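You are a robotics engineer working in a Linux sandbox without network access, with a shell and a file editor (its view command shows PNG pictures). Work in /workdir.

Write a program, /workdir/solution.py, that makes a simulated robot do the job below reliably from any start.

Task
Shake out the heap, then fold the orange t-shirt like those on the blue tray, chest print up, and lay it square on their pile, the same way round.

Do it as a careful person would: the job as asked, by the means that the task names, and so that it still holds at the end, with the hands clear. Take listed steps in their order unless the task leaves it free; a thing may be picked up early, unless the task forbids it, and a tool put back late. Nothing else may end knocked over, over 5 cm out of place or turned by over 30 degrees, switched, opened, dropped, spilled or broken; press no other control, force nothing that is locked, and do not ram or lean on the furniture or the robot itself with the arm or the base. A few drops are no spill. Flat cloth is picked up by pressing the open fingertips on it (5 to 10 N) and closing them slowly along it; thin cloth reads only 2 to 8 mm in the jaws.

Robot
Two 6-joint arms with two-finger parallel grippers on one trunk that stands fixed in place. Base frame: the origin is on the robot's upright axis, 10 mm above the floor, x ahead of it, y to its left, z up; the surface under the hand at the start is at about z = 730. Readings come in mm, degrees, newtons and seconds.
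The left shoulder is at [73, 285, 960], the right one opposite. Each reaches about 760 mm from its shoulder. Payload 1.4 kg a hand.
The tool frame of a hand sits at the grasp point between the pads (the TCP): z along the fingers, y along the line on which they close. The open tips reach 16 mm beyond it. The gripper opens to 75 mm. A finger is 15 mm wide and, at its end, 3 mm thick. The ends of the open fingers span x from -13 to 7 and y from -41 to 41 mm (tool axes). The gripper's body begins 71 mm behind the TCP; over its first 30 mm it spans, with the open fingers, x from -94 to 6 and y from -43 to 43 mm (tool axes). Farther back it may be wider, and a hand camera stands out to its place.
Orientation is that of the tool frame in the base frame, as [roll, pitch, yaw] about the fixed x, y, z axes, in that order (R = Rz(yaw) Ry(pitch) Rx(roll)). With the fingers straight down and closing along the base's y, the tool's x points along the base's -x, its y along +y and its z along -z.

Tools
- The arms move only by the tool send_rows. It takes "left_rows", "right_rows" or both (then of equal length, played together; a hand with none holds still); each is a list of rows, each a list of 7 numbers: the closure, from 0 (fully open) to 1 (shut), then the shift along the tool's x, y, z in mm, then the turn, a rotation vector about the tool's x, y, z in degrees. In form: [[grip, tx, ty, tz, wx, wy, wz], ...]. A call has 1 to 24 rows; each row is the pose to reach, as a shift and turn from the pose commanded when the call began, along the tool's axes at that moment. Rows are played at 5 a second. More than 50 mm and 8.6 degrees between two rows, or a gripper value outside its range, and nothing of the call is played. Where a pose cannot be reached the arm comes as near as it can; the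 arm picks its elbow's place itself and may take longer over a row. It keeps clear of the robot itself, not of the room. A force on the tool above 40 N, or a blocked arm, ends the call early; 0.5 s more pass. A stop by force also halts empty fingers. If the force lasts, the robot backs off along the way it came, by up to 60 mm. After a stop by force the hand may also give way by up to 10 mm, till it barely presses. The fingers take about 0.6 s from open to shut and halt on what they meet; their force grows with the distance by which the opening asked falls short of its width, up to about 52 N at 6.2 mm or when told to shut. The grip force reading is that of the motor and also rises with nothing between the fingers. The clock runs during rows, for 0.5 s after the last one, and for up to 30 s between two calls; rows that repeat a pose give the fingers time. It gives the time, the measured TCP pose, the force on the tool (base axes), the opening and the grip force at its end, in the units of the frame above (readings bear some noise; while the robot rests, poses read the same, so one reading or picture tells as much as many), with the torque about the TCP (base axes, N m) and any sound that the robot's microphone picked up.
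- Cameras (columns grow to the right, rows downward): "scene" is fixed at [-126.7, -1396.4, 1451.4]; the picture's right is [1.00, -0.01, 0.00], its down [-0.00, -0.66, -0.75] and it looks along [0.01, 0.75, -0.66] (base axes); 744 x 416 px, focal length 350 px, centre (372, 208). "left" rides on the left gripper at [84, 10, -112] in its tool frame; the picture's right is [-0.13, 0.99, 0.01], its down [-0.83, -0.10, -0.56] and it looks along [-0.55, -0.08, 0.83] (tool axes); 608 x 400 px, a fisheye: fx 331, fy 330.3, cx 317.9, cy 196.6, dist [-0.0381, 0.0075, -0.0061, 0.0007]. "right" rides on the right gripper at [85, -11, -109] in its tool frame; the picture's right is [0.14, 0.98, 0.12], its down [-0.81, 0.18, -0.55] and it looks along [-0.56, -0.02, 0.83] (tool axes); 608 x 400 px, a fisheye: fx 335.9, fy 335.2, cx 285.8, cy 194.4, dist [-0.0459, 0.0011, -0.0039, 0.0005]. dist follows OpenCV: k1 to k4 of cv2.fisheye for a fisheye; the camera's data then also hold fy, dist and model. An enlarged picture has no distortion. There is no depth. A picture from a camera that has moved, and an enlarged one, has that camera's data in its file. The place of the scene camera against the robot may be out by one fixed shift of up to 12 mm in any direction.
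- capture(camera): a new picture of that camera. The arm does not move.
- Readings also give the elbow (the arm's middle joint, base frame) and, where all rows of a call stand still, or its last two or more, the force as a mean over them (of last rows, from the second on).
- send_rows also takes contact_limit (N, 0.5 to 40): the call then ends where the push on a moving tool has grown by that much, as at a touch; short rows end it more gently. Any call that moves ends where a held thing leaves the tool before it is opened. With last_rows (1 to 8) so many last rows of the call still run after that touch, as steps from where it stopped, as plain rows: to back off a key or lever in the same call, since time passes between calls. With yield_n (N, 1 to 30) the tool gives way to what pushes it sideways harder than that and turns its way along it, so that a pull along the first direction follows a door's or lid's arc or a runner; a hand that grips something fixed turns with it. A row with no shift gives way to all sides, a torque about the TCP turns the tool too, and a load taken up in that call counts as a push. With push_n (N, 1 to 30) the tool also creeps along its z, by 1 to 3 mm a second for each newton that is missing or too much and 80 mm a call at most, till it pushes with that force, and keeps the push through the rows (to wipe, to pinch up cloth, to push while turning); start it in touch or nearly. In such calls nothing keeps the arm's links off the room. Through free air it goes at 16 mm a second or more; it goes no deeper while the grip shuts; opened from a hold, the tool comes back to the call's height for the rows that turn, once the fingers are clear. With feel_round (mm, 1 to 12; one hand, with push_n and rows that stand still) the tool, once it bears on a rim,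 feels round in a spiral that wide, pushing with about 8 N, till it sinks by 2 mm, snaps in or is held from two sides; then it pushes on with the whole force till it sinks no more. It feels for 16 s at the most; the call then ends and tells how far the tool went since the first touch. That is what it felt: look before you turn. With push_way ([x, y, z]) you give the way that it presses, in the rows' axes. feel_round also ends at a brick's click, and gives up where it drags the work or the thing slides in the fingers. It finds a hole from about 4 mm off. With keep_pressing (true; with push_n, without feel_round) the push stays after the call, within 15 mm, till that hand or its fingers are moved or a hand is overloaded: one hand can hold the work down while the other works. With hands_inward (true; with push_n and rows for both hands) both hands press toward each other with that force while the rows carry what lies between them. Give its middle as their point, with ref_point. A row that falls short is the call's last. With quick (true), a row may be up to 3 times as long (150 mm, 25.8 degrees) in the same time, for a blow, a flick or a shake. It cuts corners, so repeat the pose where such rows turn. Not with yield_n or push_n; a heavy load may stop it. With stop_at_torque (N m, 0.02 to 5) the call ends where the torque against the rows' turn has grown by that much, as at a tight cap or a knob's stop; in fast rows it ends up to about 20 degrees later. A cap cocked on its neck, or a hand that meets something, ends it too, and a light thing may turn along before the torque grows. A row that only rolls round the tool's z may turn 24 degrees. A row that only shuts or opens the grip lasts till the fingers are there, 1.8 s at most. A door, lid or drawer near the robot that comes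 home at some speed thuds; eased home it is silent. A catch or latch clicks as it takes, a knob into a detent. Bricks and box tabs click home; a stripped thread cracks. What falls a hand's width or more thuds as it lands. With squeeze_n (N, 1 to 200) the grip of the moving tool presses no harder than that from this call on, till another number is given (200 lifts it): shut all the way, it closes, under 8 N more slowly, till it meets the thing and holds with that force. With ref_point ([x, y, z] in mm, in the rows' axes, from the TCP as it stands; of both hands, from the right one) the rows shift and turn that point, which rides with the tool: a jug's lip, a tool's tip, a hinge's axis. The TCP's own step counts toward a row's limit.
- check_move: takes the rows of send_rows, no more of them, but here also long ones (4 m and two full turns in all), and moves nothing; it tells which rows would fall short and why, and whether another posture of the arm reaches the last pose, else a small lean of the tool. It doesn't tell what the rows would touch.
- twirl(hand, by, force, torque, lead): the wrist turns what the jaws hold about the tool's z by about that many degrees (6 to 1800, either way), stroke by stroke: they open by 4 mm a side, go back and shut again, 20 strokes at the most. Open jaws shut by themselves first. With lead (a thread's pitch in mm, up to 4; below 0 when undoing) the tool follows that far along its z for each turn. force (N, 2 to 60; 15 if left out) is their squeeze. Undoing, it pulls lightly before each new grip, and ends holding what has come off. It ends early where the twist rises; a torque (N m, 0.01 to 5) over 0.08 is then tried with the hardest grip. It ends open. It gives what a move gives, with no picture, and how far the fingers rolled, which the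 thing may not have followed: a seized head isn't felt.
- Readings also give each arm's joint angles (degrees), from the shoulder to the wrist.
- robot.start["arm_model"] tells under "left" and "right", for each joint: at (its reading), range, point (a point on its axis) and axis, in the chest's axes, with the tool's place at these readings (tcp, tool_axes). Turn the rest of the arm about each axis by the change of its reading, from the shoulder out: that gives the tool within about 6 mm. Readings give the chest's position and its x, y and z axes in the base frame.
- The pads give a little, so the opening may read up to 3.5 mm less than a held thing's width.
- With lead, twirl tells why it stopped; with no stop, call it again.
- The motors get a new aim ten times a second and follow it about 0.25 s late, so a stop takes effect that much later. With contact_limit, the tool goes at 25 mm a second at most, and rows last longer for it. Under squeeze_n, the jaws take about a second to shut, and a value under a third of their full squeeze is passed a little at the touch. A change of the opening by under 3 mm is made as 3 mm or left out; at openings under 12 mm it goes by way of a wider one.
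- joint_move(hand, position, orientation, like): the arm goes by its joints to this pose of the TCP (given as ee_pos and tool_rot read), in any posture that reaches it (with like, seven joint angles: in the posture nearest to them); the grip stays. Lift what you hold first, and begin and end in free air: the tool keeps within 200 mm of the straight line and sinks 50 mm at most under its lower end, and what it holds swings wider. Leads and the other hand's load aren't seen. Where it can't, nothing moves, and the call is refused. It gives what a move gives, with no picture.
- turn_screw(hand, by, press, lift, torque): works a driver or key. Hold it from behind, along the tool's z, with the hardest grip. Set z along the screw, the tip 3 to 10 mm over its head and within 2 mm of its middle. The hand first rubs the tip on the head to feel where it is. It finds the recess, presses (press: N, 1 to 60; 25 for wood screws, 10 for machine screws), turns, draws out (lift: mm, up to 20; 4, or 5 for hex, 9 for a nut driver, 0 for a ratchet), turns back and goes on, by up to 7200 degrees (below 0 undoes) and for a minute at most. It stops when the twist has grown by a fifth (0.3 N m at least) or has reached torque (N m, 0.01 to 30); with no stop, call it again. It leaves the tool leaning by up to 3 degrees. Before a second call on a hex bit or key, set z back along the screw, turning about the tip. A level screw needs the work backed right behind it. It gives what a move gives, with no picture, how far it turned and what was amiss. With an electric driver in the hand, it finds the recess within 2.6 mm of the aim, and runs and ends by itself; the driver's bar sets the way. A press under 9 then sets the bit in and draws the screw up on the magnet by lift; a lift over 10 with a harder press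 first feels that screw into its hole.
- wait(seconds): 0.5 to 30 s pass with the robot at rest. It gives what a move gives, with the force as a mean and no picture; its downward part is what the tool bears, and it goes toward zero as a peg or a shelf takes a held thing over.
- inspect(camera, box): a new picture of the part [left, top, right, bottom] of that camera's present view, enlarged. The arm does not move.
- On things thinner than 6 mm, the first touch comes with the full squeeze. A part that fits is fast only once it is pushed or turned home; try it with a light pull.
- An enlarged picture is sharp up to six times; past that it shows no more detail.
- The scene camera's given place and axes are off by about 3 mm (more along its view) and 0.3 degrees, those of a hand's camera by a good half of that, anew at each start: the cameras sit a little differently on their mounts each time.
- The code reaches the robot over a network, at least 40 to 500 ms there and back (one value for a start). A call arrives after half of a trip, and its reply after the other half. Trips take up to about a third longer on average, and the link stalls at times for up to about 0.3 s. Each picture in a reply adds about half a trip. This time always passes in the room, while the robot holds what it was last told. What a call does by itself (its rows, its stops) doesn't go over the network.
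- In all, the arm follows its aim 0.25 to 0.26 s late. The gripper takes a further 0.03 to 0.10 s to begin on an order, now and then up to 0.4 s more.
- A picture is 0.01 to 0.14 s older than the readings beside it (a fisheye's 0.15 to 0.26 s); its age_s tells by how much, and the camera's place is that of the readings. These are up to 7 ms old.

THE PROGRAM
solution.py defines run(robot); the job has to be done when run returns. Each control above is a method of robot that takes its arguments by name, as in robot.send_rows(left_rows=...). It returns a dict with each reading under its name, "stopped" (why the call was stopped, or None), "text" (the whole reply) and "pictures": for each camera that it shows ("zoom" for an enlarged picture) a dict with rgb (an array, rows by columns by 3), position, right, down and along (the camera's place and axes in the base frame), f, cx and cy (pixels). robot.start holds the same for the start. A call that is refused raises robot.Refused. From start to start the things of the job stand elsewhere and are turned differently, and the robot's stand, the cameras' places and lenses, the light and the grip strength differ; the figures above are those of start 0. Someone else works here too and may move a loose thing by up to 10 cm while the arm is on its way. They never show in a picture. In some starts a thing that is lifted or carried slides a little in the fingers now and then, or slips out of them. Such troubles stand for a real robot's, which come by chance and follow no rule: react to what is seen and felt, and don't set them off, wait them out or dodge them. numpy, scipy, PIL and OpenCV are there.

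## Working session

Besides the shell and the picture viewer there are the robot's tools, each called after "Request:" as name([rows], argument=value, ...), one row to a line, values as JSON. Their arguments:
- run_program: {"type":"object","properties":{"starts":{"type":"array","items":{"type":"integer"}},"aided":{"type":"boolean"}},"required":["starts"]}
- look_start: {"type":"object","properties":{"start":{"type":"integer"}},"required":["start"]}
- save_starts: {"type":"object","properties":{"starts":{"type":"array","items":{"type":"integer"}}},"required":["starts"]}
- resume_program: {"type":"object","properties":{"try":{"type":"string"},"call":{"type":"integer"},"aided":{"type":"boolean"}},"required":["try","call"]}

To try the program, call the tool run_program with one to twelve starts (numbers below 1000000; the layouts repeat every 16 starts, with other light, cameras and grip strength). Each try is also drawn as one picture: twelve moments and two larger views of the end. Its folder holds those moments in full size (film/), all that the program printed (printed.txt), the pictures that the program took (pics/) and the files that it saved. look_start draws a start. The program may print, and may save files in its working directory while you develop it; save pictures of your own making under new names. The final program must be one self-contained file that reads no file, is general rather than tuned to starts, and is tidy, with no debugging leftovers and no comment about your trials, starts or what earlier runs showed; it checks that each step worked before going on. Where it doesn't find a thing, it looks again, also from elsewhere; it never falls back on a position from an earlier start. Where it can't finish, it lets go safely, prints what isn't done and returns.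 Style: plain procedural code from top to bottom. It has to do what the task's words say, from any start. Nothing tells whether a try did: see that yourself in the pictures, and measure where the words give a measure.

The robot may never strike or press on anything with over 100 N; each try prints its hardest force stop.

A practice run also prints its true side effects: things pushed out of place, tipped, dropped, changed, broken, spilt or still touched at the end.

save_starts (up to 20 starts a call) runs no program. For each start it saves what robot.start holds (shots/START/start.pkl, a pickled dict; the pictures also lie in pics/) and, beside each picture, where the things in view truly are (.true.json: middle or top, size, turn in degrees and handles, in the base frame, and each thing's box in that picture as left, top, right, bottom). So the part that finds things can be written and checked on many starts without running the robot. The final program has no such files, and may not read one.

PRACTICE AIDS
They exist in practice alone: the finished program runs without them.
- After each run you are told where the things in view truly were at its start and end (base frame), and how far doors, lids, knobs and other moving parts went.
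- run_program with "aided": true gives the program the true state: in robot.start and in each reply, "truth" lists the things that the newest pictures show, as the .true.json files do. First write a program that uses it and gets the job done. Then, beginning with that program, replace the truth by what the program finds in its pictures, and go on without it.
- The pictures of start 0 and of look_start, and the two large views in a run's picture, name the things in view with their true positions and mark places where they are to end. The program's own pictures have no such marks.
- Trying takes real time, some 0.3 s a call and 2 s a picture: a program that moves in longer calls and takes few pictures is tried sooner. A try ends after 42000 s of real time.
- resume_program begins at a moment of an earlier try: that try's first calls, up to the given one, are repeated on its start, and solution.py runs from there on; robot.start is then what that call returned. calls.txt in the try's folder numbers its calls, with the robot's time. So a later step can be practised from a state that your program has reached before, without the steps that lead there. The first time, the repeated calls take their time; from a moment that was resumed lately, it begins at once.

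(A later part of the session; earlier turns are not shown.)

```bash
cd /workdir; cat src/b_see.py
```

```text
# ---------------------------------------------------------------- cameras

# Postures of the right arm for looking; the left arm takes their mirror images.
SURVEY = np.array([[0, -10, 88, 85, 0, 0], [0, 0, 65, 86, -20, -100], [15, 15, 50, 86, 10, -100], [-10, 25, 50, 80, 0, -90],
                   [15, 35, 55, 80, 0, -45], [10, 40, 50, 50, 10, -20], [-20, 15, 90, 60, 0, 30], [-20, 15, 50, 86, 0, 90],
                   [5, 15, 50, 86, 0, 100], [0, 0, 65, 86, 20, 100]], float)
# The view from above: x at its top, y at its left, mm a pixel, rows and columns.
MAP_X, MAP_Y, MAP_MM, MAP_SHAPE = 1100.0, 720.0, 2.0, (520, 740)
# Expected size of an arm's errors: joint offsets, sag, play, shift and lean of its foot, turn and shift of its camera.
ARM_GUESS = np.r_[np.zeros(6), 0, 0.06, 0.03, 0.35, 0, 0, 0.2, 0, 0, 0, 0, -0.4, np.zeros(6)]
ARM_SPREAD = np.r_[0.5, 0.6, 0.6, 3, 2, 2.5, 0.01, 0.05, 0.05, 0.5, 0.7, 0.01, 0.3, 14, 8, 5, 0.3, 0.4, 0.2, 0.2, 0.2, 2, 2, 2]


def project(cam, points):
    """Pixels of points in the base frame."""
    d = np.asarray(points, float) - cam["position"]
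    x, y, z = d @ cam["right"], d @ cam["down"], d @ cam["along"]
    if cam.get("model") == "fisheye":
        r = np.hypot(x, y) + 1e-9
        t = np.minimum(np.arctan2(r, z), 1.5)
        scale = t * np.polyval([*cam["dist"][::-1], 1], t * t) / r
    else:
        scale = 1 / np.maximum(z, 1e-3)
    return np.stack([cam["cx"] + cam["f"] * x * scale, cam["cy"] + cam.get("fy", cam["f"]) * y * scale], -1)


def sample(image, pixels, how=cv2.INTER_LINEAR):
    return cv2.remap(image, np.clip(pixels, -9, 9999).astype(np.float32), None, how)


def orangeness(rgb):
    level = rgb.astype(np.float32) + 4
    rest = level[..., 1:].mean(-1)
    return (level[..., 0] - rest) / (level[..., 0] + rest)


def take_view(rig, hand, box=None):
    """A picture of a hand's camera, with the arm's posture and the pixels that its shut fingers leave free."""
    if box is None:
        cam = rig["robot"].capture(camera=hand)["pictures"][hand]
    else:
        cam = rig["robot"].inspect(camera=hand, box=[int(v) for v in box])["pictures"]["zoom"]
    p, R = read_pose(rig["reply"], hand)
    free = np.ones(cam["rgb"].shape[:2], np.uint8)
    for part in ([[8, -5, 22], [8, 5, 22], [8, 38, -71], [8, -38, -71]], [[10, -62, -62], [10, 62, -62], [10, 62, -150], [10, -62, -150]]):
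        corners = p + np.array(part, float) @ R.T
        rim = np.vstack([np.linspace(a, b, 12) for a, b in zip(corners, np.roll(corners, -1, 0))])
        cv2.fillPoly(free, [np.clip(project(cam, rim), -9999, 9999).astype(np.int32)], 0)
    if box is None:
        v, u = np.indices(free.shape)
        free[np.hypot(u - cam["cx"], v - cam["cy"]) > 0.98 * cam["f"]] = 0
    free[[0, 1, -2, -1]] = free[:, [0, 1, -2, -1]] = 0
    q = read_joints(rig, hand)
    return {"hand": hand, "cam": cam, "q": q, "read": (p, R), "torque": gravity_torque(*forward(hand, q)[1:]), "free": free}


def true_camera(view, errors):
    """The camera's data corrected for the arm's errors."""
    hand, cam, (p0, R0) = view["hand"], dict(view["cam"]), view["read"]
    p, R = forward(hand, view["q"] + joint_error(errors, view["torque"]))[:2]
    T = foot_turn(errors)
    cam["turn"] = T @ R @ turn(0, errors[18]) @ turn(1, errors[19]) @ turn(2, errors[20]) @ R0.T
    cam["position"] = FOOT[hand] + errors[13:16] + T @ (p - FOOT[hand] + R @ ((cam["position"] - p0) @ R0 + errors[21:24]))
    for axis in ("right", "down", "along"):
        cam[axis] = cam["turn"] @ cam[axis]
    return cam


def to_map(xy):
    xy = np.asarray(xy, float)
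    return np.stack([MAP_Y - xy[..., 1], MAP_X - xy[..., 0]], -1) / MAP_MM


def from_map(pixels):
    pixels = np.asarray(pixels, float) * MAP_MM
    return np.stack([MAP_X - pixels[..., 1], MAP_Y - pixels[..., 0]], -1)


def at_height(xy, z):
    xy = np.asarray(xy, float)[..., :2]
    return np.concatenate([xy, np.broadcast_to(z, xy.shape[:-1])[..., None]], -1)


MAP_POINTS = from_map(np.stack(np.indices(MAP_SHAPE)[::-1], -1))


def map_polygon(corners):
    return cv2.fillPoly(np.zeros(MAP_SHAPE, np.uint8), [np.round(to_map(corners)).astype(np.int32)], 1) > 0


def grow(mask, mm):
    """Widens a mask of the view from above by so many mm, or narrows it."""
    if mm < 0:
        return ~grow(~mask, -mm)
    return cv2.distanceTransform((~mask).astype(np.uint8), cv2.DIST_L2, 5) <= mm / MAP_MM


def largest_blob(mask):
    labels, count = ndimage.label(mask)
    return labels == 1 + np.argmax(np.bincount(labels.ravel(), minlength=2)[1:]) if count else mask


# ---------------------------------------------------------------- calibration on the table's and the tray's edges

def room_corners(room):
    near, far, right, left, yaw, z, _, tray_x, tray_y, tray_yaw, tray_width, tray_length, rim = room
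    table = np.array([[near, right, z], [near, left, z], [far, left, z], [far, right, z]]) @ turn(2, yaw).T
    tray = np.array([[-1, -1, 0], [-1, 1, 0], [1, 1, 0], [1, -1, 0]]) * [tray_length / 2, tray_width / 2, 0]
    return table, tray @ turn(2, tray_yaw).T + [tray_x, tray_y, z + rim]


def room_lines(room):
    """The table's three free edges, the foot and top of its upstand, and the tray's four rims."""
    table, tray = room_corners(room)
    ends = np.vstack([table, table + [0, 0, room[6]], tray])
    return ends[[[0, 1], [1, 2], [3, 0], [2, 3], [6, 7], [8, 9], [9, 10], [10, 11], [11, 8]]]


def find_line(view, cam, kind, ends, window):
    """Two viewing rays on the straight edge that lies within so many pixels of where it is expected."""
    first, last = unit(ends - cam["position"])
    normal = unit(np.cross(last, first))
    span = np.arccos(first @ last)
    angles = np.arange(0.06 * span, 0.94 * span, 1 / cam["f"])
    along = np.outer(np.cos(angles), first) + np.outer(np.sin(angles), np.cross(first, normal))
    if len(along) < 45:
        return None
    seen = np.flatnonzero(sample(view["free"], project(cam, cam["position"] + along)[None], cv2.INTER_NEAREST))
    if len(seen) < 45:
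        return None
    along = along[seen[0]:seen[-1] + 1]
    bins = min(24, len(along) // 8)
    along = along[:len(along) // bins * bins]
    across = np.arange(-window - 2, window + 3)
    pixels = project(cam, cam["position"] + along + across[:, None, None] / cam["f"] * normal)
    usable = sample(view["free" if kind > 4 else "bare"], pixels, cv2.INTER_NEAREST)
    slope = (np.gradient(sample(view["log"], pixels), axis=0) * usable[..., None]).reshape(len(across), bins, -1, 3).mean(2)
    if kind < 3:
        edge = np.sqrt(slope.mean(-1) ** 2 + 4 * slope.var(-1)) / 0.02
    elif kind < 5:
        edge = slope.mean(-1) / (0.1 if kind == 4 else -0.1)
    else:
        outside = np.roll(sample(view["bare"], pixels, cv2.INTER_NEAREST), -3, 0).reshape(len(across), bins, -1).mean(2)
        edge = slope @ [10, 14, -20] * outside
    edge = np.maximum(edge, 0) / (1 + np.abs(edge))
    shifts = np.arange(-window, window + 0.01, max(0.25, window / 30))
    shares = (np.arange(bins) + 0.5) / bins
    score = sum(np.interp(shifts[:, None] * (1 - s) + shifts * s, across, edge[:, j]) for j, s in enumerate(shares))
    score *= len(along) / len(seen) / bins
    i, j = np.unravel_index(np.argmax(score * (1 - 0.15 * (shifts[:, None] ** 2 + shifts ** 2) / max(window, 12) ** 2)), score.shape)
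    if score[i, j] < 0.2:
        return None
    return unit(along[[0, -1]] + np.outer(shifts[[i, j]] / cam["f"], normal)) @ cam["turn"]


def line_misses(values, found):
    """How far, in pixels, the edges found lie from those of the model, and how far the model moves the hands."""
    lines, misses = room_lines(values[:13]), []
    errors = dict(zip(HANDS, values[13:].reshape(2, -1)))
    for view, kinds, rays in found:
        cam = true_camera(view, errors[view["hand"]])
        normals = unit(np.cross(lines[kinds, 0] - cam["position"], lines[kinds, 1] - cam["position"]))
        misses.append(cam["f"] * (rays @ cam["turn"].T * normals).sum(1))
    upright = np.array([0.0, 0, 100, 80, 0, 0])
    for hand in HANDS:
        p, R = forward(hand, upright)[:2]
        misses.append((true_pose({"errors": errors}, hand, upright)[0] - p - R @ TIP) / 7)
    return np.concatenate(misses)


def find_tray(views, z):
    """Middle, yaw, width and length of the blue rim round something orange, or None."""
    guesses = []
    for view in views:
        pixels = project(view["cam"], at_height(MAP_POINTS, z + 10))
        rgb, free = sample(view["cam"]["rgb"], pixels), sample(view["free"], pixels, cv2.INTER_NEAREST) > 0
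        level = np.log(cv2.blur(rgb, (3, 3)) + 6.0)
        blueness, cloth = level @ [-0.6, -0.4, 1.0], orangeness(rgb) > 0.2
        near_cloth = grow(cloth, 70) & ~cloth & free
        if near_cloth.sum() < 500:
            continue
        blue = (blueness > np.percentile(blueness[near_cloth], 30) + 0.3) & grow(cloth, 45) & free & ~cloth
        labels, _ = ndimage.label(grow(grow(grow(blue | cloth, 6), -24), 18))
        votes = np.bincount(labels[blue], minlength=2)[1:]
        blob = labels == 1 + np.argmax(votes)
        if votes.max() < 300:
            continue
        middle, sides, angle = cv2.minAreaRect(MAP_POINTS[blob].astype(np.float32))
        yaw = wrap(angle + (0 if sides[0] > sides[1] else 90), 180)
        hidden = (grow(blob, 12) & ~blob & ~free).sum() / max((grow(blob, 12) & ~blob).sum(), 1)
        if hidden < 0.3 and 1.1 < max(sides) / min(sides) < 1.5 and length(view["cam"]["position"][:2] - middle) < 450:
            guesses.append([*middle, yaw, min(sides), max(sides)])
    return np.median(guesses, 0) if guesses else None


def calibrate(rig, views):
    """Fits the table, the tray and both arms' errors to the edges in the views; tells whether they fit."""
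    tray = find_tray(views, 735.0)
    if tray is None:
        return False
    for view in views:
        view["log"] = np.log(cv2.GaussianBlur(view["cam"]["rgb"].astype(np.float32), (0, 0), 0.7) + 25)
        view["bare"] = view["free"] * cv2.erode((orangeness(view["cam"]["rgb"]) < 0.15).astype(np.uint8), np.ones((5, 5)))
    guess = np.r_[240, 1045, -600, 600, 0, 735, 70, tray, 10, ARM_GUESS, ARM_GUESS]
    spread = np.r_[30, 30, 30, 30, 5, 15, 10, 30, 30, 5, 20, 20, 2, ARM_SPREAD, ARM_SPREAD]
    values = guess.copy()
    for window in (45, 40, 30, 16, 8, 5, 3):
        found = []
        for view in views:
            cam = true_camera(view, values[13:].reshape(2, -1)[HANDS.index(view["hand"])])
            lines = [(kind, find_line(view, cam, kind, ends, window)) for kind, ends in enumerate(room_lines(values[:13]))]
            lines = [line for line in lines if line[1] is not None]
            if lines:
                found.append((view, np.repeat([kind for kind, _ in lines], 2), np.vstack([rays for _, rays in lines])))
        misses = line_misses(values, found)
        J = np.stack([(line_misses(values + 0.01 * nudge, found) - misses) / 0.01 for nudge in np.diag(spread)], 1)
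        step = np.zeros(len(values))
        for _ in range(15):
            weights = np.r_[1 / (max(window / 8, 0.6) ** 2 + (misses + J @ step)[:-6] ** 2), np.ones(6)]
            step = np.linalg.solve(J.T * weights @ J + np.eye(len(values)), -J.T @ (weights * misses) - (values - guess) / spread)
        values += step * spread
    misses = np.abs(line_misses(values, found))
    rig["errors"] = dict(zip(HANDS, values[13:].reshape(2, -1)))
    rig.update(room=values[:13], table=room_corners(values[:13])[0][:, :2], tray=np.r_[values[7:10], 1], table_z=values[5], table_yaw=values[4])
    return (misses < 1).sum() > 6 * len(views)


def survey(rig):
    """Looks at the table from many postures and calibrates on it."""
    for nudge in (0, 8, -8):
        views = []
        for q in SURVEY + [-abs(nudge), 0, 0, 0, nudge, 0]:
            go(rig, {"left": np.r_[q * MIRROR, 1], "right": np.r_[q, 1]}, rest=1)
            views += [take_view(rig, hand) for hand in HANDS]
        if calibrate(rig, views):
            return views
    raise Trouble("the table and the blue tray were not found")
```

```bash
cd /workdir; cat src/c_hand.py
```

```text
# ---------------------------------------------------------------- looking at the table

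OVERVIEW = np.array([[15, 25, 42, 86, -30, -95], [0, 25, 42, 86, 42, 95], [-15, 25, 42, 86, 10, 95], [-15, -5, 70, 86, 0, 95]], float)
PARKED = np.array([-15.0, -15, 70, 86, 0, 60])


def from_above(rig, views, height):
    """The views joined at this height over the table, and where they all show orange cloth."""
    points = at_height(MAP_POINTS, rig["table_z"] + height)
    rgb, best = np.zeros(MAP_SHAPE + (3,), np.uint8), np.zeros(MAP_SHAPE)
    bare = np.zeros(MAP_SHAPE, bool)
    for view in views:
        cam = true_camera(view, rig["errors"][view["hand"]])
        pixels = project(cam, points)
        free = sample(view["free"], pixels, cv2.INTER_NEAREST) > 0
        picture = sample(cam["rgb"], pixels)
        worth = free * (cam["position"][2] - points[..., 2]) / length(points - cam["position"])
        rgb[worth > best] = picture[worth > best]
        best = np.maximum(best, worth)
        bare |= free & ~grow((orangeness(cv2.blur(picture, (2, 2))) > 0.2) | ~free, 8)
    return rgb, ndimage.binary_fill_holes(orangeness(rgb) > 0.2) & ndimage.binary_fill_holes(~bare & (best > 0))


def look(rig):
    """Raises both hands, takes their pictures of the table, and finds the tray in them."""
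    views = []
    for q in OVERVIEW:
        travel(rig, {"left": np.r_[q * MIRROR, 1], "right": np.r_[q, 1]}, rest=1)
        views += [take_view(rig, hand) for hand in HANDS]
    locate_tray(rig, views)
    return views


# ---------------------------------------------------------------- handling cloth

def route(*legs):
    """Rows along a start and further corner points, each of these with its longest step in mm."""
    rows = [np.asarray(legs[0], float)]
    for goal, step in legs[1:]:
        rows += list(np.linspace(rows[-1], goal, int(length(goal - rows[-1]).max() / step) + 2)[1:])
    return np.array(rows)


def up(heights):
    return np.asarray(heights, float)[..., None, None] * [0, 0, 1.0]


def on_table(rig, depth, along, height=0.0):
    """Points so far from the table's near edge, along it to the left, and above the cloth on it."""
    points = np.stack(np.broadcast_arrays(rig["room"][0] + np.asarray(depth), along, rig["table_z"] + 3 + np.asarray(height)), -1)
    return points @ turn(2, rig["table_yaw"]).T


def table_coordinates(rig, points):
    return points[..., :2] @ turn(2, rig["table_yaw"])[:2, :2] - [rig["room"][0], 0]


def way_up(rig, hands, spots):
    """Four rows that lead up from spots near the table, the last ones toward the middle of the arm's reach."""
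    if spots[:, 2].min() > rig["table_z"] + 170:
        return np.array([spots] * 4)
    outward = spots[:, :2] - [FOOT[hand][:2] for hand in hands]
    inward = at_height(unit(outward) * np.clip((450 - length(outward)) / 200, -1, 1)[:, None], 0)
    return spots + up([20, 55, 110, 170]) + np.array([0, 0, 10, 30])[:, None, None] * inward


def plan_carry(rig, hands, path, ridges, leans=0.0, held=None, grip_firmness=0.3, firmness=0.06):
    """Attitudes along a path [row, hand, xyz] from the pinch to the release, with the ways there and away.
    The ridges of cloth should run toward the given headings, and the fingers lean by leans (degrees toward x and y)."""
    ends = np.pad(np.arange(len(path)), 4, mode="edge")
    ridges, leans = np.broadcast_to(ridges, path.shape[:2])[ends], np.broadcast_to(leans, path.shape[:2] + (2,))[ends]
    path = np.vstack([way_up(rig, hands, path[0])[::-1], path, way_up(rig, hands, path[-1])])
    weights = np.ones(path.shape) * [firmness, 0.04, 0.03]
    weights[3:5] = [grip_firmness, 0.08, 3.0] if held is None else 1.0
    outward = heading(path[4] - [FOOT[hand] for hand in hands]) if held is None else held[:, 0]
    offsets = wrap(ridges[0] - outward, 180)
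    choices = [[a] if held is not None or abs(a) < 50 else [a, a - 180 * np.sign(a)] for a in offsets]
    plans = []
    for choice in itertools.product(*choices):
        yaws = ridges - ridges[0] + outward + choice
        wish = np.stack([yaws, (leans * direction(yaws)).sum(-1), (leans * direction(yaws + 90)).sum(-1)], -1)
        wish[:5, :, 2] = 0
        if held is not None:
            wish[:5] = held
        plans.append(plan_attitudes(rig, hands, path, wish, weights))
    angles = min(plans, key=lambda plan: plan[1])[0]
    room = margins(rig, hands, path, angles).min(-1)
    if room.min() < -28 or (held is None and room[4] < -8):
        raise Trouble("the hands cannot go the way that is needed")
    return {"hands": hands, "path": path, "angles": angles}


def follow(rig, plan, rows, closures=1.0, shifts=0.0, forces=0.0):
    """Plays these rows of a plan."""
    path, axes = plan["path"][rows] + shifts, attitude(*np.moveaxis(plan["angles"][rows], -1, 0))
    closures, forces = np.broadcast_to(closures, len(path)), np.broadcast_to(forces, path.shape)
    play(rig, {hand: [np.r_[motor_joints(rig, hand, path[k, i], axes[k, i], forces[k, i]), closures[k]] for k in range(len(path))]
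               for i, hand in enumerate(plan["hands"])})


def travel(rig, goals, rest=0):
    """Takes both arms to their goals through free air, by way of the parked postures where they would meet."""
    parked = {"left": np.r_[PARKED * MIRROR, 1], "right": np.r_[PARKED, 1]}
    goals = {**parked, **goals}
    ways = [[goals], [{**goals, "left": parked["left"]}, goals], [{**goals, "right": parked["right"]}, goals],
            [{**rig["aim"], "left": parked["left"]}, parked, goals], [{**rig["aim"], "right": parked["right"]}, parked, goals]]
    gaps = [min(gaps_between_arms(*(arm_balls(hand, np.linspace(a[hand], b[hand], 12)[1:-1]) for hand in HANDS)).min()
                for a, b in zip([rig["aim"]] + way, way)) for way in ways]
    for stop in ways[np.argmax(np.minimum(gaps, 20))]:
        go(rig, stop, rest)


def approach(rig, plan, closure):
    travel(rig, {hand: np.r_[motor_joints(rig, hand, plan["path"][0, i], attitude(*plan["angles"][0, i])), closure]
                 for i, hand in enumerate(plan["hands"])})


def holds(rig, hand):
    return rig["aim"][hand][6] == 1 and rig["reply"][hand + "_grip_width"] > 0.8


def pinch(rig, plan, opening=50.0, force=7.0, rows=4):
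    """Presses the open fingertips on the cloth and closes them along it."""
    closure = 1 - opening / 75
    approach(rig, plan, closure)
    pushes = force * np.r_[0, 0, 0, 0, 0.5, 1, np.linspace(1.05, 0.9, rows), 0.9]
    closures = np.r_[np.full(5, closure), np.linspace(closure, 0.8, rows + 1), 1]
    follow(rig, plan, [1, 2, 3] + [4] * (rows + 4), closures, forces=up(-pushes))
    if not all(holds(rig, hand) for hand in plan["hands"]):
        raise Trouble("the fingers caught nothing")


def set_down(rig, plan, first=5, opening=36.0):
    """Follows the rest of a plan, lets go at its end and lifts the hands clear."""
    rows = list(range(first, len(plan["path"]) - 4))
    follow(rig, plan, rows + [-5, -5, -5, -4, -3, -2, -1], [1] * (len(rows) + 1) + [1 - opening / 75] * 6,
           up([0] * len(rows) + [0, 1, 3, 0, 0, 0, 0]))


def let_go_safely(rig):
    """Opens the hands; cloth that is in the air is first lowered onto the free part of the table."""
    for tries_left in (2, 1, 0):
        try:
            heights = {hand: fingertips(rig, hand)[2] - rig["table_z"] for hand in HANDS}
            bearer = [hand for hand in HANDS if holds(rig, hand) and heights[hand] > 40 and tries_left][-1:]
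            go(rig, {hand: np.r_[rig["aim"][hand][:6], 1 if hand in bearer else 0.55] for hand in HANDS}, rest=1)
            go(rig, {hand: rig["aim"][hand] - np.eye(7)[1] * 20 * (heights[hand] < 250) for hand in HANDS})
            if bearer:
                along = -40 if bearer == ["left"] else -300
                path = route(on_table(rig, 150, [along], 640), (on_table(rig, 280, [0.3 * along - 110], 90), 70))
                plan = plan_carry(rig, bearer, path, heading(path - FOOT[bearer[0]]), grip_firmness=0.06)
                approach(rig, plan, 1)
                set_down(rig, plan, 4)
            return
        except Trouble as trouble:
            print("While letting go:", trouble)
```

```bash
cd /workdir; cat src/d_find.py
```

```text
# ---------------------------------------------------------------- recognising the shirt

# Half of the flat shirt's outline in mm, across from its middle and down from the collar's tips.
HALF_OUTLINE = np.array([[0, 19], [73, 0], [95, 19], [207, 60], [362, 165], [287, 292], [242, 277], [243, 420], [243, 680], [0, 680]], float)
NECK, COLLAR, SHOULDER_SEAM, SLEEVE, CUFF, UNDERARM, CHEST_SIDE, WAIST_SIDE, HEM = range(9)
PRINT_MIDDLE, PRINT_SIZE = np.array([0.0, 193.0]), np.array([180.0, 62.0])
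EDGE_WEIGHTS = np.array([1, 2, 1, 0.3, 0.3, 0.5, 1, 1, 0.2])


def outline_samples(corners):
    """Points every 10 mm along an outline, their outward normals, and the edges that they lie on."""
    steps = np.diff(corners, axis=0)
    counts = np.maximum(length(steps) // 10, 1).astype(int)
    edges = np.repeat(np.arange(len(steps)), counts)
    shares = np.concatenate([(np.arange(count) + 0.5) / count for count in counts])
    return corners[edges] + shares[:, None] * steps[edges], unit(steps[edges, ::-1] * [1, -1]), edges


SAMPLES, NORMALS, EDGES = outline_samples(HALF_OUTLINE)


def lookup(image, xy):
    pixels = np.clip(np.round(to_map(xy)).astype(int), 0, np.array(MAP_SHAPE[::-1]) - 1)
    return image[pixels[..., 1], pixels[..., 0]]


def distance_field(mask):
    """For each place its distance outside the mask in mm, and the direction away from the mask."""
    outside, inside = (cv2.distanceTransform(m.astype(np.uint8), cv2.DIST_L2, 0) for m in (~mask, mask))
    distance = cv2.GaussianBlur(outside - inside + mask - 0.5, (0, 0), 1.5) * MAP_MM
    return np.dstack([distance, unit(-np.dstack(np.gradient(distance)))])


def placed(pose, points):
    """Where points of the flat shirt lie. A pose is the collar's place, the heading to the hem, and the side (1 or -1)."""
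    pose, points = np.asarray(pose)[..., None, :], np.atleast_2d(points)
    return pose[..., :2] + points[..., 1:] * direction(pose[..., 2]) + points[..., :1] * direction(pose[..., 2] + 90 * pose[..., 3])


def unplaced(pose, xy):
    pose = np.asarray(pose)[..., None, :]
    return np.stack([((xy - pose[..., :2]) * direction(pose[..., 2] + angle * pose[..., 3])).sum(-1) for angle in (90, 0)], -1)


def tray_corners(rig):
    return placed(rig["tray"], np.array([[-1, -1], [1, -1], [1, 1], [-1, 1]]) * rig["room"][10:12] / 2)


def matches(field, poses, points, normals, tolerance):
    """How well each point of an outline lies on the silhouette (0 to 1), where it is, and the field there."""
    xy = placed(poses, points)
    there = lookup(field, xy)
    agreement = ((placed(poses, points + normals) - xy) * there[..., 1:]).sum(-1)
    return np.exp(-0.5 * (there[..., 0] / tolerance) ** 2) * np.clip((agreement - 0.55) / 0.3, 0, 1), xy, there


def refine(field, poses, points, normals, weights, tolerances, inertia=0.3):
    """Shifts and turns the poses till the outline lies on the silhouette."""
    poses = np.array(poses, float)
    for tolerance in tolerances:
        match, xy, there = matches(field, poses, points, normals, tolerance)
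        pivot = np.average(xy, -2, weights)
        arms = (xy - pivot[..., None, :]) / 150
        J = np.stack([there[..., 1], there[..., 2], arms[..., 0] * there[..., 2] - arms[..., 1] * there[..., 1]], -2)
        weighted = J * (match * weights)[..., None, :]
        step = -np.linalg.solve(weighted @ np.swapaxes(J, -1, -2) + inertia * np.eye(3), weighted @ there[..., :1])[..., 0]
        angle, lever = np.degrees(step[..., 2] / 150), poses[..., :2] - pivot
        poses[..., :2] = pivot + step[..., :2] + length(lever)[..., None] * direction(heading(lever) + angle)
        poses[..., 2] += angle
    return poses


def flat_shirt_distances():
    """The distance outside the flat shirt's outline for every mm across from its middle and down from 300 mm above it."""
    mask = cv2.fillPoly(np.zeros((1300, 700), np.uint8), [(HALF_OUTLINE + [0, 300]).astype(np.int32)], 1)
    return cv2.distanceTransform(1 - mask, cv2.DIST_L2, 0) - cv2.distanceTransform(mask, cv2.DIST_L2, 0)


FLAT_SHIRT = flat_shirt_distances()


def outside_shirt(points, order=1):
    return ndimage.map_coordinates(FLAT_SHIRT, [points[..., 1] + 300, np.abs(points[..., 0])], order=order, mode="nearest")


def outside_print(points):
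    return length(np.maximum(np.abs(points - PRINT_MIDDLE) - PRINT_SIZE / 2, 0))


def far_edge(rim):
    """Heading and distance of the long straight edge that faces away from the robot."""
    headings = np.arange(-30.0, 30.1, 1)
    reach = direction(headings) @ rim.T
    offsets = reach.max(1)[:, None] - np.arange(0, 70, 3)
    gaps = reach[:, None] - offsets[..., None]
    i, j = np.unravel_index(np.argmax((np.exp(-(gaps / 9) ** 2) - 0.5 * (gaps > 15)).sum(-1)), offsets.shape)
    return np.array([headings[i], offsets[i, j]])


def beyond(fold, xy):
    return xy @ direction(fold[0]) - fold[1]


def mirrored(fold, xy):
    return xy - 2 * beyond(fold, xy)[..., None] * direction(fold[0])


def trust(sight, points):
    """Cloth lies less flat near the ends by which it was held."""
    return np.clip(np.minimum(*(length(points - end) for end in sight["ends"])) / 200, 0.25, 1)


def misfits(rig, sight, rim, pose, fold, outline, order=1):
    """For a shirt with one fold: how far off the silhouette's rim and the print lie, and how far the shirt sticks out of the silhouette."""
    off_rim = np.maximum(np.minimum(*(outside_shirt(unplaced(pose, xy), order) for xy in (rim, mirrored(fold, rim)))), beyond(fold, rim))
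    ink = sight["print"][60::max(len(sight["print"]) // max(len(rim) // 15, 1), 15)]
    off_print = np.minimum(*(outside_print(unplaced(pose, xy)) for xy in (ink, mirrored(fold, ink))))
    xy = placed(pose, outline)
    xy = np.where(beyond(fold, xy)[..., None] > 0, mirrored(fold, xy), xy)
    seen = on_table(rig, *np.moveaxis(np.maximum(table_coordinates(rig, xy), [8, rig["room"][2] + 8]), -1, 0))[..., :2]
    outside = ndimage.map_coordinates(sight["field"][..., 0], np.moveaxis(to_map(seen), -1, 0)[::-1], order=order, mode="nearest")
    return np.concatenate([trust(sight, rim) * off_rim, off_print, trust(sight, xy) * np.maximum(outside - 0.3 * length(seen - xy), 0)], -1)


def fit_shirt(rig, sight):
    """Explains the silhouette as the flat shirt with one fold along the far edge.
    Returns the poses of its two halves and the share of the silhouette that fits."""
    rim, fold = sight["rim"], sight["fold"]
    grid = np.meshgrid(fold[0] + np.arange(90, 271, 7.5), np.arange(-340, 321, 20), np.arange(-140, 141, 20))
    turns, depths, shifts = (values.ravel() for values in grid)
    along = direction(fold[0] + 90)
    middles = np.outer(fold[1] - depths, direction(fold[0])) + np.outer(sight["ends"].mean(0) @ along + shifts, along)
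    poses = np.c_[middles - 320 * direction(turns), turns, np.ones(len(turns))]
    outline = np.vstack([SAMPLES[::2], SAMPLES[::2] * [-1, 1]])
    costs = np.log1p((misfits(rig, sight, rim[::4], poses, fold, outline[::3], 0) / 20) ** 2).sum(-1)
    fits = []
    for _ in range(6):
        start = poses[np.argmin(costs)]
        costs[length((poses - start) * [1, 1, 5, 0]) < 90] = np.inf
        fits.append(optimize.least_squares(lambda x: misfits(rig, sight, rim, np.r_[x[:3], 1], x[3:], outline), np.r_[start[:3], fold],
                                           x_scale=[5, 5, 1, 1, 5], loss="cauchy", f_scale=10, max_nfev=25, diff_step=1e-4))
    best = min(fits, key=lambda fit: fit.cost)
    pose, fold = best.x[:3], best.x[3:]
    share = np.average(np.abs(best.fun[:len(rim)]) < 14 * trust(sight, rim), weights=trust(sight, rim) ** 2 * (beyond(fold, rim) < -30) + 1e-6)
    return np.array([[*pose, 1], [*mirrored(fold, pose[:2]), 2 * fold[0] + 180 - pose[2], -1]]), share - (best.fun[len(rim):] > 14).mean()


def fit_side(rig, sight, pose):
    """The pose that fits one side of the shirt best, and how well each of its edges shows in the silhouette."""
    field, top = sight["field"].copy(), grow(map_polygon(rig["table"]), -6)
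    field[~top, 1:] = 0
    pose = refine(field, pose, SAMPLES, NORMALS, EDGE_WEIGHTS[EDGES], (20, 15, 12, 10, 8, 8))
    match, xy, _ = matches(field, pose, SAMPLES, NORMALS, 14)
    return pose, ndimage.mean(np.where(lookup(top, xy), match, 0.6), EDGES, range(len(EDGE_WEIGHTS)))


def locate_tray(rig, views):
    """Brings the tray's pose up to date, by the place where its outline has blue inside and none outside."""
    rgb = from_above(rig, views, rig["room"][12])[0]
    blueness = np.log(cv2.blur(rgb, (2, 2)) + 6.0) @ [-0.6, -0.4, 1.0]
    region = grow(map_polygon(tray_corners(rig)), 120) & map_polygon(rig["table"]) & rgb.any(-1) & (orangeness(rgb) < 0.1)
    blue = np.interp(blueness, np.percentile(blueness[region], [60, 95]), [-1, 1]) * (orangeness(rgb) < 0.1) * rgb.any(-1)
    points, normals, _ = outline_samples(unplaced(rig["tray"], tray_corners(rig))[[0, 1, 2, 3, 0]])
    for step, count in ((10.0, 12), (3.0, 5), (1.0, 4)):
        field, steps = ndimage.gaussian_filter(blue, max(step / 4, 1)), np.arange(-count, count + 1) * step
        poses = rig["tray"] + np.stack(np.meshgrid(steps, steps, steps / 3.5, 0), -1).reshape(-1, 4)
        inner, outer = (lookup(field, placed(poses, points + out * (1 + 0.8 * step) * normals)) for out in (-1, 1))
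        rig["tray"] = poses[np.argmax((inner - outer).sum(-1))]


def find_print(rgb, mask):
    """The points of the dark blue print on orange cloth."""
    tint = cv2.GaussianBlur(orangeness(rgb), (0, 0), 0.7)
    return MAP_POINTS[grow(mask & rgb.any(-1), -10) & (tint < 0.62 * np.median(tint[mask]))]


def look_at_table(rig):
    """The loose shirt's silhouette, the part of it that can be pinched, its rim, its far edge and the ends of that."""
    views = look(rig)
    rgb, cloth = from_above(rig, views, 7.0)
    table, tray = map_polygon(rig["table"]), map_polygon(tray_corners(rig))
    shirt = largest_blob(grow(grow(cloth & ~grow(tray, -4) & grow(table, 15), -4), 4))
    free = grow(shirt, -10 * min(rig["misses"], 4)) & grow(table, -5) & ~grow(tray, 5)
    if free.sum() < 100:
        raise Trouble("the loose shirt is not in sight")
    rim = from_map(max(cv2.findContours(shirt.astype(np.uint8), cv2.RETR_EXTERNAL, cv2.CHAIN_APPROX_NONE)[0], key=len)[::5, 0])
    rim = rim[lookup(grow(table, -8), rim)]
    fold = far_edge(rim)
    ends = rim[np.argmax(rim @ direction(fold[0] + np.array([65, -65])).T, 0)]
    return {"views": views, "rgb": rgb, "shirt": shirt, "free": free, "field": distance_field(shirt), "rim": rim, "fold": fold, "ends": ends,
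            "print": find_print(rgb, shirt)}


def measure(mask, way):
    """The pose of a folded shirt whose collar points against the heading way, its size, and its two sides every 10 mm."""
    points = MAP_POINTS[mask]
    pose = np.r_[points.mean(0), way, 1]
    for _ in range(4):
        across, down = unplaced(pose, points).T
        top, bottom = np.percentile(down, [0.05, 99.5])
        stations = np.arange(top + 65, max(bottom - 25, top + 120), 10)
        slices = np.digitize(down, stations)
        sides = np.array([extreme(across, slices, range(1, len(stations))) for extreme in (ndimage.minimum, ndimage.maximum)])
        slope, middle = np.polyfit(stations[1:] - 5 - top, sides.mean(0), 1)
        pose = np.r_[placed(pose, [middle, top])[0], pose[2] + np.degrees(slope), 1]
    width = np.median(sides[1] - sides[0])
    return {"pose": pose, "length": bottom - top, "width": width, "sides": sides, "fill": len(points) * MAP_MM ** 2 / (bottom - top - 20) / max(width, 1)}


def find_pile(rig, views, heights=(20.0, 42.0)):
    """The pile's size and pose; its collar is at the end that is less square."""
    low, high = (from_above(rig, views, height)[1] for height in heights)
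    mask = largest_blob(grow(grow(low & high & map_polygon(tray_corners(rig)), -4), 4))
    if mask.sum() < 5000:
        raise Trouble("the pile on the tray is not in sight")
    way = rig["tray"][2]
    down = MAP_POINTS[mask] @ direction(way)
    return measure(mask, way if (down < down.min() + 25).sum() < (down > down.max() - 25).sum() else way + 180)


def spot_on_shirt(sight, pose, point):
    """Where a point of the flat shirt lies, going by the outline round it."""
    weights = np.exp(-(length(SAMPLES - point) / 130) ** 2)
    return placed(refine(sight["field"], pose, SAMPLES, NORMALS, weights, (20, 14, 10, 8), inertia=1.0), point)[0]


def shows_print(sight, pose):
    return (outside_print(unplaced(pose, sight["print"])) < 25).sum() > max(120, 0.6 * len(sight["print"]))


def tip_spot(rig, sight, score, inset=27.0):
    """A spot just inside the cloth's point of highest score, and the heading in which that tip points."""
    points = MAP_POINTS[sight["free"]]
    tip = points[np.argmax(score[sight["free"]])]
    out = unit(tip - points[length(points - tip) < 80].mean(0))
    depth, along = np.maximum(table_coordinates(rig, tip - inset * out), [20, rig["room"][2] + 20])
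    return np.r_[on_table(rig, depth, along)[:2], heading(out)]


def out_of_reach(hand, xy):
    return np.maximum(length(xy - FOOT[hand][:2]) - 650, 0)


def end_spot(rig, sight, way):
    return tip_spot(rig, sight, MAP_POINTS @ direction(way) - 3 * out_of_reach("left" if wrap(way) > 0 else "right", MAP_POINTS))


def pointedness(sight):
    """A score that is highest at narrow tips within the right hand's reach."""
    return -ndimage.gaussian_filter(sight["shirt"] * 1.0, 20) - out_of_reach("right", MAP_POINTS) / 20


def side_grips(rig, sight, halves, targets):
    """Two spots that can be pinched without catching cloth from elsewhere, as near as may be to the targets on one side of the shirt.
    Returns how far off they are, the spots, their places on the flat shirt, and the pose of that side."""
    spots = MAP_POINTS[sight["free"] & grow(sight["shirt"], -16) & grow(map_polygon(rig["table"]), -18)]
    if not len(spots):
        raise Trouble("no cloth lies free to be pinched")
    too_far = [3 * out_of_reach(hand, spots) for hand in HANDS]
    choices = []
    for side, order in itertools.product((1, -1), (1, -1)):
        poses = halves * [1, 1, 1, side]
        layers = unplaced(poses, spots)
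        outside = outside_shirt(layers)
        caught = outside <= np.maximum(outside.min(0), 42)
        costs = np.array([(caught * length((layers - target) * [1, 1.4])).max(0) for target in targets]) + too_far[::order]
        best = np.argmin(costs, 1)
        half = np.argmin(outside[:, best], 0)
        crossing = 2 * max(order * np.diff(spots[best, 1])[0], 0)
        choices.append((costs.min(1).sum() + crossing, spots[best], layers[half, best], poses[half[0]]))
    return min(choices, key=lambda choice: choice[0])
```

```bash
cd /workdir; cat src/e_unfold.py src/f_fold.py
```

```text
# ---------------------------------------------------------------- shaking out

# A shoulder and the hem's corner below it, on the flat shirt.
SIDE_GRIPS = np.array([[200.0, 80.0], [205.0, 658.0]])
# The hands' way with the hanging shirt: share of the distance from the table's near edge, and height.
SHAKE = ((1, 580), (1, 480), (1, 600), (0.9, 480), (0.7, 590), (0.45, 575), (0.2, 560), (0.05, 545), (0, 520))
BRING = ((1, 580), (0.85, 580), (0.55, 575), (0.25, 560), (0.05, 545), (0, 520))
LAY = ((0, 480), (0, 425), (0, 360), (0, 290), (0.03, 220), (0.12, 160), (0.26, 110), (0.42, 70), (0.58, 45), (0.74, 30), (0.88, 28),
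       (0.97, 28), (1, 26))


def left_end(rig):
    """How far to the left the shirt may lie."""
    return min(table_coordinates(rig, tray_corners(rig))[:, 1].min() - 25, 200)


def shake_with_one_hand(rig, spot):
    """Lifts the shirt clear of the table by one spot, shakes it and lays it down lengthwise."""
    spot = at_height(spot, rig["table_z"] + 3)[None]
    top = 1570 - rig["table_z"]
    first, last = np.array([[75.0, -550]]), np.array([[360.0, min(left_end(rig), 120) - 20]])
    while length(on_table(rig, *last[0]) - FOOT["right"]) > 735:
        last -= [8, 3]
    high, low = (on_table(rig, 150, [-450], height) for height in (top, top - 125))
    above, touching, down = (on_table(rig, *(first + share * (last - first)).T, height) for share, height in ((0, top - 110), (0.2, 590), (1, 25)))
    path = route(spot, (spot + up(60), 70), (at_height(0.6 * spot + 0.4 * high, spot[:, 2] + 330), 130), (low - up(100), 130), (high, 80),
                 (low, 130), (high, 130), (low, 130), (high, 130), (above, 65), (touching, 70), (down, 110))
    ridges = heading(path - FOOT["right"]) - np.interp(path[..., 2], [1000, 1500], [0, 80])
    plan = plan_carry(rig, ["right"], path, ridges, grip_firmness=0.06)
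    pinch(rig, plan)
    set_down(rig, plan)


def abreast(rig, depth, height, span, shift):
    """Places for the left and the right hand, side by side over the free part of the table."""
    return on_table(rig, depth, (rig["room"][2] + left_end(rig)) / 2 + shift + np.array([span, -span]) / 2, height)


def swing(start, goal, shares):
    """Rows for two hands that turn the line between them rather than shorten it."""
    shares = np.asarray(shares)[:, None]
    a, b = start[0] - start[1], goal[0] - goal[1]
    spans = length(a[:2]) + shares * (length(b[:2]) - length(a[:2]))
    lines = np.c_[direction(heading(a) + shares[:, 0] * wrap(heading(b) - heading(a))) * spans, a[2] + shares * (b[2] - a[2])]
    middles = start.mean(0) + shares * (goal.mean(0) - start.mean(0))
    return np.stack([middles + lines / 2, middles - lines / 2], 1)


def lift_and_stretch(rig, spots, ridges, expected, raised, shift):
    """Lifts the shirt by two spots and parts the hands till it is taut; returns their attitudes and the distance that keeps it so."""
    spots = at_height(spots, rig["table_z"] + 3)
    span = min(length(spots[0] - spots[1]), 720)
    path = swing(spots, abreast(rig, 100, 0, span, shift), [0, 0, 0.1, 0.25, 0.45, 0.65, 0.85, 1])
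    path = path + np.array([0, 0.1, 0.27, 0.45, 0.63, 0.8, 0.92, 1])[:, None, None] * at_height(np.zeros((2, 2)), 580 + raised)
    lines = np.unwrap(heading(path[:, 0] - path[:, 1]), period=360)[[*range(8), 7], None]
    span = np.clip(expected + 65, span + 65, span + 140)
    path = np.vstack([path, [abreast(rig, 100, 580 + raised, span, shift)]])
    plan = plan_carry(rig, HANDS, path, lines + wrap(ridges - lines[0], 180) * np.linspace(1, 0, len(path))[:, None], grip_firmness=0.1)
    pinch(rig, plan)
    while True:
        follow(rig, plan, slice(5, -4))
        reached = length((fingertips(rig, "left") - fingertips(rig, "right"))[:2])
        if span - reached > 28 or span > 830:
            return plan["angles"][-5], reached - 0.3 * (span - reached)
        span += 90
        path = np.array([abreast(rig, 100, 580 + raised, span - less, shift) for less in (90, 0)])
        plan = plan_carry(rig, HANDS, path, lines[-1], held=plan["angles"][-5])


def shake_with_both_hands(rig, spots, ridges, expected=700.0, hem=(0, 0), reach=668.0, depth=510.0, way=SHAKE, back=0):
    """Shakes the shirt out by two spots, lowers it past the table's near edge and draws it up over that, away from the robot.
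    A hand at the hem is held a little higher, so that the collar hangs flat."""
    order = np.argsort(-spots[:, 1])
    spots, ridges, hem = spots[order], np.broadcast_to(ridges, 2)[order], np.array(hem)[order]
    raised, shift = 45.0 * hem, 25.0 * (hem[0] - hem[1])
    held, span = lift_and_stretch(rig, spots, ridges, expected, raised, shift)
    near, far = np.maximum(200 - abreast(rig, 0, 0, span, shift)[:, 0], -40), np.full(2, depth)
    for _ in range(60):
        near += 2 * (length((abreast(rig, near, 0, span, shift) - FEET)[:, :2]) < 215)
        far -= 4 * (length((abreast(rig, far, 0, span, shift) - FEET)[:, :2]) > reach)
    far = np.minimum(far, far.min() + 50)
    path = [abreast(rig, near + share * (100 - near), height + raised, span, shift) for share, height in way]
    path += [abreast(rig, near + share * (far - near), height + raised * (1 if back else 1 - share), span, shift) for share, height in LAY]
    if back:
        path += [abreast(rig, far - b * raised, 26 + rise * raised, span, shift) for b, rise in ((0.6, 0.7), (1.3, 0.3), (back, -0.1))]
    set_down(rig, plan_carry(rig, HANDS, np.array(path), rig["table_yaw"] + 90, held=held), 4)


FAR_GRIPS, FOLD_BACK = np.array([[11.0, 72.0], [6.0, 642.0]]), 0


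def shake_again(rig, sight, state, width):
    """Makes the shake that suits how the shirt lies, and tells how it should lie then:
    in a long "bunch", "spread" from two hands, or on its front with the far side "folded" in."""
    rig["shakes"] = rig["shakes"] + 1 if state in ("spread", "folded") else 0
    if 0 < rig["shakes"] < 9:
        halves, share = fit_shirt(rig, sight)
        off, spots, places, pose = side_grips(rig, sight, halves, SIDE_GRIPS)
        pose, shown = fit_side(rig, sight, pose)
        note("FIT", round(share, 2), round(off), places.ravel(), pose, (shown * 100).round(), len(sight["print"]), shows_print(sight, pose))
        if off < 45 and shows_print(sight, pose) and lies_flat(shown):
            places = FAR_GRIPS + [width / 2, 0]
            spots = np.array([spot_on_shirt(sight, pose, place) for place in places])
            shake_with_both_hands(rig, spots, pose[2], length(places[1] - places[0]), (0, 1), 725, 478.0 + 25 * bool(FOLD_BACK), BRING, FOLD_BACK)
            return "folded"
        if off < 330 and (share > 0.58 or shows_print(sight, pose)):
            shake_with_both_hands(rig, spots, heading(spots[1] - spots[0]), length(places[1] - places[0]), (0, 1), 700)
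            return "spread"
        corner = tip_spot(rig, sight, pointedness(sight) - np.interp(beyond(sight["fold"], MAP_POINTS), [-500, -150, -100], [0, 0.25, 1]))
        ends = np.array([end_spot(rig, sight, sight["fold"][0] + angle) for angle in (75, -75)])
        apart = length((ends - corner)[:, :2])
        best = np.argmin(np.abs(apart - 480) + [0, 100 * out_of_reach("left", corner[:2])])
        if apart[best] > 280:
            spots = np.array([corner, ends[best]])
            shake_with_both_hands(rig, spots, spots[:, 2], apart[best] + 30)
            return "spread"
    way = rig["table_yaw"] + 63
    if state == "bunch":
        spots = np.array([end_spot(rig, sight, way), end_spot(rig, sight, way + 180)])
        if length(spots[0, :2] - spots[1, :2]) > 540 - 30 * rig["bunches"]:
            shake_with_both_hands(rig, spots, spots[:, 2])
            return "spread"
    rig["bunches"] = rig["bunches"] + 1 if state == "bunch" else 0
    shake_with_one_hand(rig, end_spot(rig, sight, way + 180) if state == "bunch" else tip_spot(rig, sight, pointedness(sight)))
    return "bunch"


def lies_flat(shown):
    """Whether the collar, the shoulder and the side show where they should in the silhouette."""
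    return shown[[NECK, COLLAR, SHOULDER_SEAM]].mean() > 0.5 and shown[[CHEST_SIDE, WAIST_SIDE]].mean() > 0.6 and shown[[SLEEVE, CUFF, UNDERARM]].mean() > 0.25


def far_fold(sight, pose):
    """How far the folded far side lies from the shirt's middle, at the shoulder and at the hem, and how crooked it is."""
    across, down = unplaced(pose, MAP_POINTS[sight["shirt"]]).T
    stations = np.arange(70, 650, 20)
    edge = -ndimage.minimum(across, np.digitize(down, stations), range(1, len(stations)))
    line = np.polyfit(stations[1:] - 10, edge, 1)
    return np.polyval(line, [60, 665]), np.abs(edge - np.polyval(line, stations[1:] - 10)).max()


# ---------------------------------------------------------------- folding

SLEEVE_GRIP = np.array([322.0, 196.0])
SIDE_FOLD = (5.0, -5.0)


def carry(rig, path, ridges, leans=0.0, **how):
    """Pinches the cloth with both hands at the path's first row and lets go at its last."""
    plan = plan_carry(rig, HANDS, path, ridges, leans)
    pinch(rig, plan, **how)
    set_down(rig, plan)


def fold_near_side(rig, sight, pose, line):
    """Turns the near sleeve and hem corner over onto the shirt's back, about a line so far from its middle at the shoulder and the hem."""
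    candidates = np.array([spot_on_shirt(sight, pose, SLEEVE_GRIP - shift * np.array([0.8, 0.6])) for shift in range(0, 90, 8)])
    sleeve = candidates[np.argmax(np.minimum(table_coordinates(rig, candidates)[:, 0], 24))]
    grips = unplaced(pose, np.array([sleeve, spot_on_shirt(sight, pose, SIDE_GRIPS[1])]))
    lines = np.interp(grips[:, 1], [60, 665], line) + SIDE_FOLD
    radii = grips[:, 0] - lines
    path = [at_height(placed(pose, grips), rig["table_z"] + 3)]
    for out, rise in ((0.93, 0.2), (0.75, 0.5), (0.45, 0.8), (0.1, 0.97), (-0.2, 0.92), (-0.5, 0.72), (-0.75, 0.45), (-0.92, 0.2), (-1, 0.03)):
        xy = placed(pose, np.c_[lines + out * radii, grips[:, 1] + [0, 5]])
        path.append(at_height(xy, rig["table_z"] + 22 + rise * (radii - 10)))
    order = 1 if path[0][0, 1] > path[0][1, 1] else -1
    leans = np.linspace(0, 45, len(path))[:, None, None] * direction(pose[2] + 90 * pose[3])
    carry(rig, np.array(path)[:, ::order], pose[2], leans, opening=44)


def near_side_grips(strip):
    """Spots at the shoulder and at the hem on the near side of the lengthwise folded shirt."""
    near = int(direction(strip["pose"][2] + 90)[0] < 0)
    across = strip["sides"][near, [2, -3]] + 22 * (1 - 2 * near)
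    return placed(strip["pose"], np.c_[across, [85, strip["length"] - 40]])


def pull_nearer(rig, strip):
    """Draws the lengthwise folded shirt by its near side to the table's near right corner."""
    spots = at_height(near_side_grips(strip), rig["table_z"] + 4)
    spots = spots[np.argsort(-spots[:, 1])]
    along = rig["room"][2] + (95 if direction(strip["pose"][2])[1] > 0 else 50) + np.array([length(spots[0] - spots[1]) + 4, 0])
    depth = max(32, 290 - on_table(rig, 0, -100)[0])
    path = route(spots, (spots + up(12), 20), (on_table(rig, depth, along, 14), 55))
    carry(rig, path, strip["pose"][2], opening=44)


def fold_in_half(rig, strip):
    """Draws the left end up till the right end is within both hands' reach, and lays it on that."""
    pose, total = strip["pose"], strip["length"]
    by_collar = direction(pose[2])[1] < 0
    inset = 62 if by_collar else 24
    across = strip["sides"][:, 0 if by_collar else -1] + [24, -24]
    spots = at_height(placed(pose, np.c_[across, [inset if by_collar else total - inset] * 2]), rig["table_z"] + 4)
    spots = spots[np.argsort(spots[:, 0])]
    ahead = at_height(direction(pose[2]) * (-1 if by_collar else 1), 0)
    goal = -total / 2
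    while length((spots[1 if by_collar else 0] + goal * ahead - FOOT["left"])[:2]) > 630:
        goal += 5
    free, tail = total - inset, goal - 35
    lying = free + FRICTION * 280 - np.sqrt((FRICTION * 280) ** 2 + 280 ** 2 + 2 * FRICTION * 280 * free)
    top = tail + lying + FRICTION * lying * np.arccosh(1 + 280 / (FRICTION * lying))
    radius = (free - 35) / 2
    way = list(route((0, 0), (np.array([0, 25]), 30), (np.array([0.3 * top, 150]), 65), (np.array([top, 280]), 50))) + [(top, 280)]
    way += [((top + goal + radius) / 2, 280)]
    way += [(goal + radius * (1 - out), 28 + rise * (radius - 28)) for out, rise in ((0, 0.98), (0.2, 0.88), (0.45, 0.7), (0.68, 0.48), (0.86, 0.26), (0.97, 0.08), (1, 0))]
    path = np.array([spots + shift * ahead + up(height) for shift, height in way])
    leans = np.linspace(-20, 40, len(path))[:, None, None] * ahead[:2]
    carry(rig, path, pose[2] + 90, leans, opening=48)


FRICTION = 0.5


def collar_grips(packet, width):
    return placed(packet["pose"], [[25 - width / 2, 66], [width / 2 - 25, 66]])


def rim_spots(rig, tray):
    """Points on the tray's right rim, from its far end to its near end."""
    return placed(tray, [[2 - rig["room"][10] / 2, ahead] for ahead in range(100, -161, -20)])


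def slide_tray(rig, spot, goal):
    """Takes the tray's rim at a spot with the left hand and slides it to the goal."""
    path = at_height(route([spot], ([goal], 16)), rig["table_z"] + 5)
    lever, way = spot - rig["tray"][:2], goal - spot
    turning = np.degrees((lever[0] * way[1] - lever[1] * way[0]) / (160 ** 2 + lever @ lever))
    plan = plan_carry(rig, ["left"], path, rig["tray"][2] + np.linspace(0, turning, len(path))[:, None], grip_firmness=2.0, firmness=2.0)
    plan["angles"][:, :, 1:] = plan["angles"][np.argmax(np.abs(plan["angles"][4:-4, 0, 1])) + 4, :, 1:] * [1, 0]
    pinch(rig, plan, opening=26, force=2, rows=1)
    follow(rig, plan, slice(4, -4), forces=at_height(6 * unit(way), -1))
    set_down(rig, plan, len(path) + 3, 22)


def bring_tray_in_reach(rig):
    """Draws the tray nearer till the right hand reaches the pile's right side; returns the last sight and the pile."""
    for _ in range(4):
        sight = look_at_table(rig)
        pile = find_pile(rig, sight["views"])
        corners = [placed(pile["pose"], [[-108, down], [108, down]]) for down in (62, pile["length"])]
        lack = length(corners - FOOT["right"][:2]).min(1).max() - 720
        if lack < 5:
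            return sight, pile
        if rig["tray_home"] is None:
            rig["tray_home"] = rig["tray"]
        spots = rim_spots(rig, rig["tray"])
        spot = spots[np.argmax(length(spots - FOOT["left"][:2]) < 570)]
        slide_tray(rig, spot, spot + (lack + 12) * unit(FOOT["right"][:2] - spot))
    raise Trouble("the tray could not be drawn within reach")


def put_tray_back(rig):
    """Slides the tray back to where it stood; tells whether it is there."""
    for tries_left in range(5, -1, -1):
        if rig["tray_home"] is None:
            return True
        try:
            look(rig)
            spots, goals = rim_spots(rig, rig["tray"]), rim_spots(rig, rig["tray_home"])
            off = np.abs(rig["tray"] - rig["tray_home"])
            if length(off[:2]) < (15 if tries_left else 40) and off[2] < (6 if tries_left else 20):
                rig["tray_home"] = None
            elif tries_left:
                best = np.argmax(length(goals - spots) * (length(spots - FOOT["left"][:2]) < 570) * (length(goals - FOOT["left"][:2]) < 580))
                slide_tray(rig, spots[best], goals[best])
        except Trouble as trouble:
            print(trouble)
            let_go_safely(rig)
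    return rig["tray_home"] is None


def lay_on_pile(rig, packet, pile, face_up):
    """Hangs the folded shirt by its shoulders and lays it on the pile, fold first."""
    spots = at_height(collar_grips(packet, packet["sides"][1, 0] - packet["sides"][0, 0]), rig["table_z"] + 5)[::1 if face_up else -1]
    goals = at_height(collar_grips(pile, length(spots[0] - spots[1]) + 50), rig["table_z"] + 42)
    back, ahead = (at_height(direction(thing["pose"][2]), 0) for thing in (packet, pile))
    hang = packet["length"] - 66
    path = [spots + share * hang * back + up(rise * hang) for share, rise in ((0, 0), (0.02, 0.12), (0.15, 0.38), (0.35, 0.65), (0.55, 0.9), (0.7, 1.15))]
    above = goals + (hang + 15) * ahead
    path += list(swing(path[-1], above + up(hang + 50), (1 - np.cos(np.linspace(0, np.pi, 11)[1:])) / 2))
    path += [above + up(hang + 50)] * 2
    path += [goals + share * (hang + 15) * ahead + up(30 + rise * (hang - 30))
             for share, rise in ((1, 1.08), (0.97, 0.93), (0.85, 0.78), (0.68, 0.62), (0.5, 0.46), (0.32, 0.3), (0.16, 0.16), (0.05, 0.06), (0, 0))]
    path = np.array(path)
    lines = np.unwrap(heading(path[:, 0] - path[:, 1]), period=360)[:, None]
    carry(rig, path, lines, opening=52, force=9)
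```

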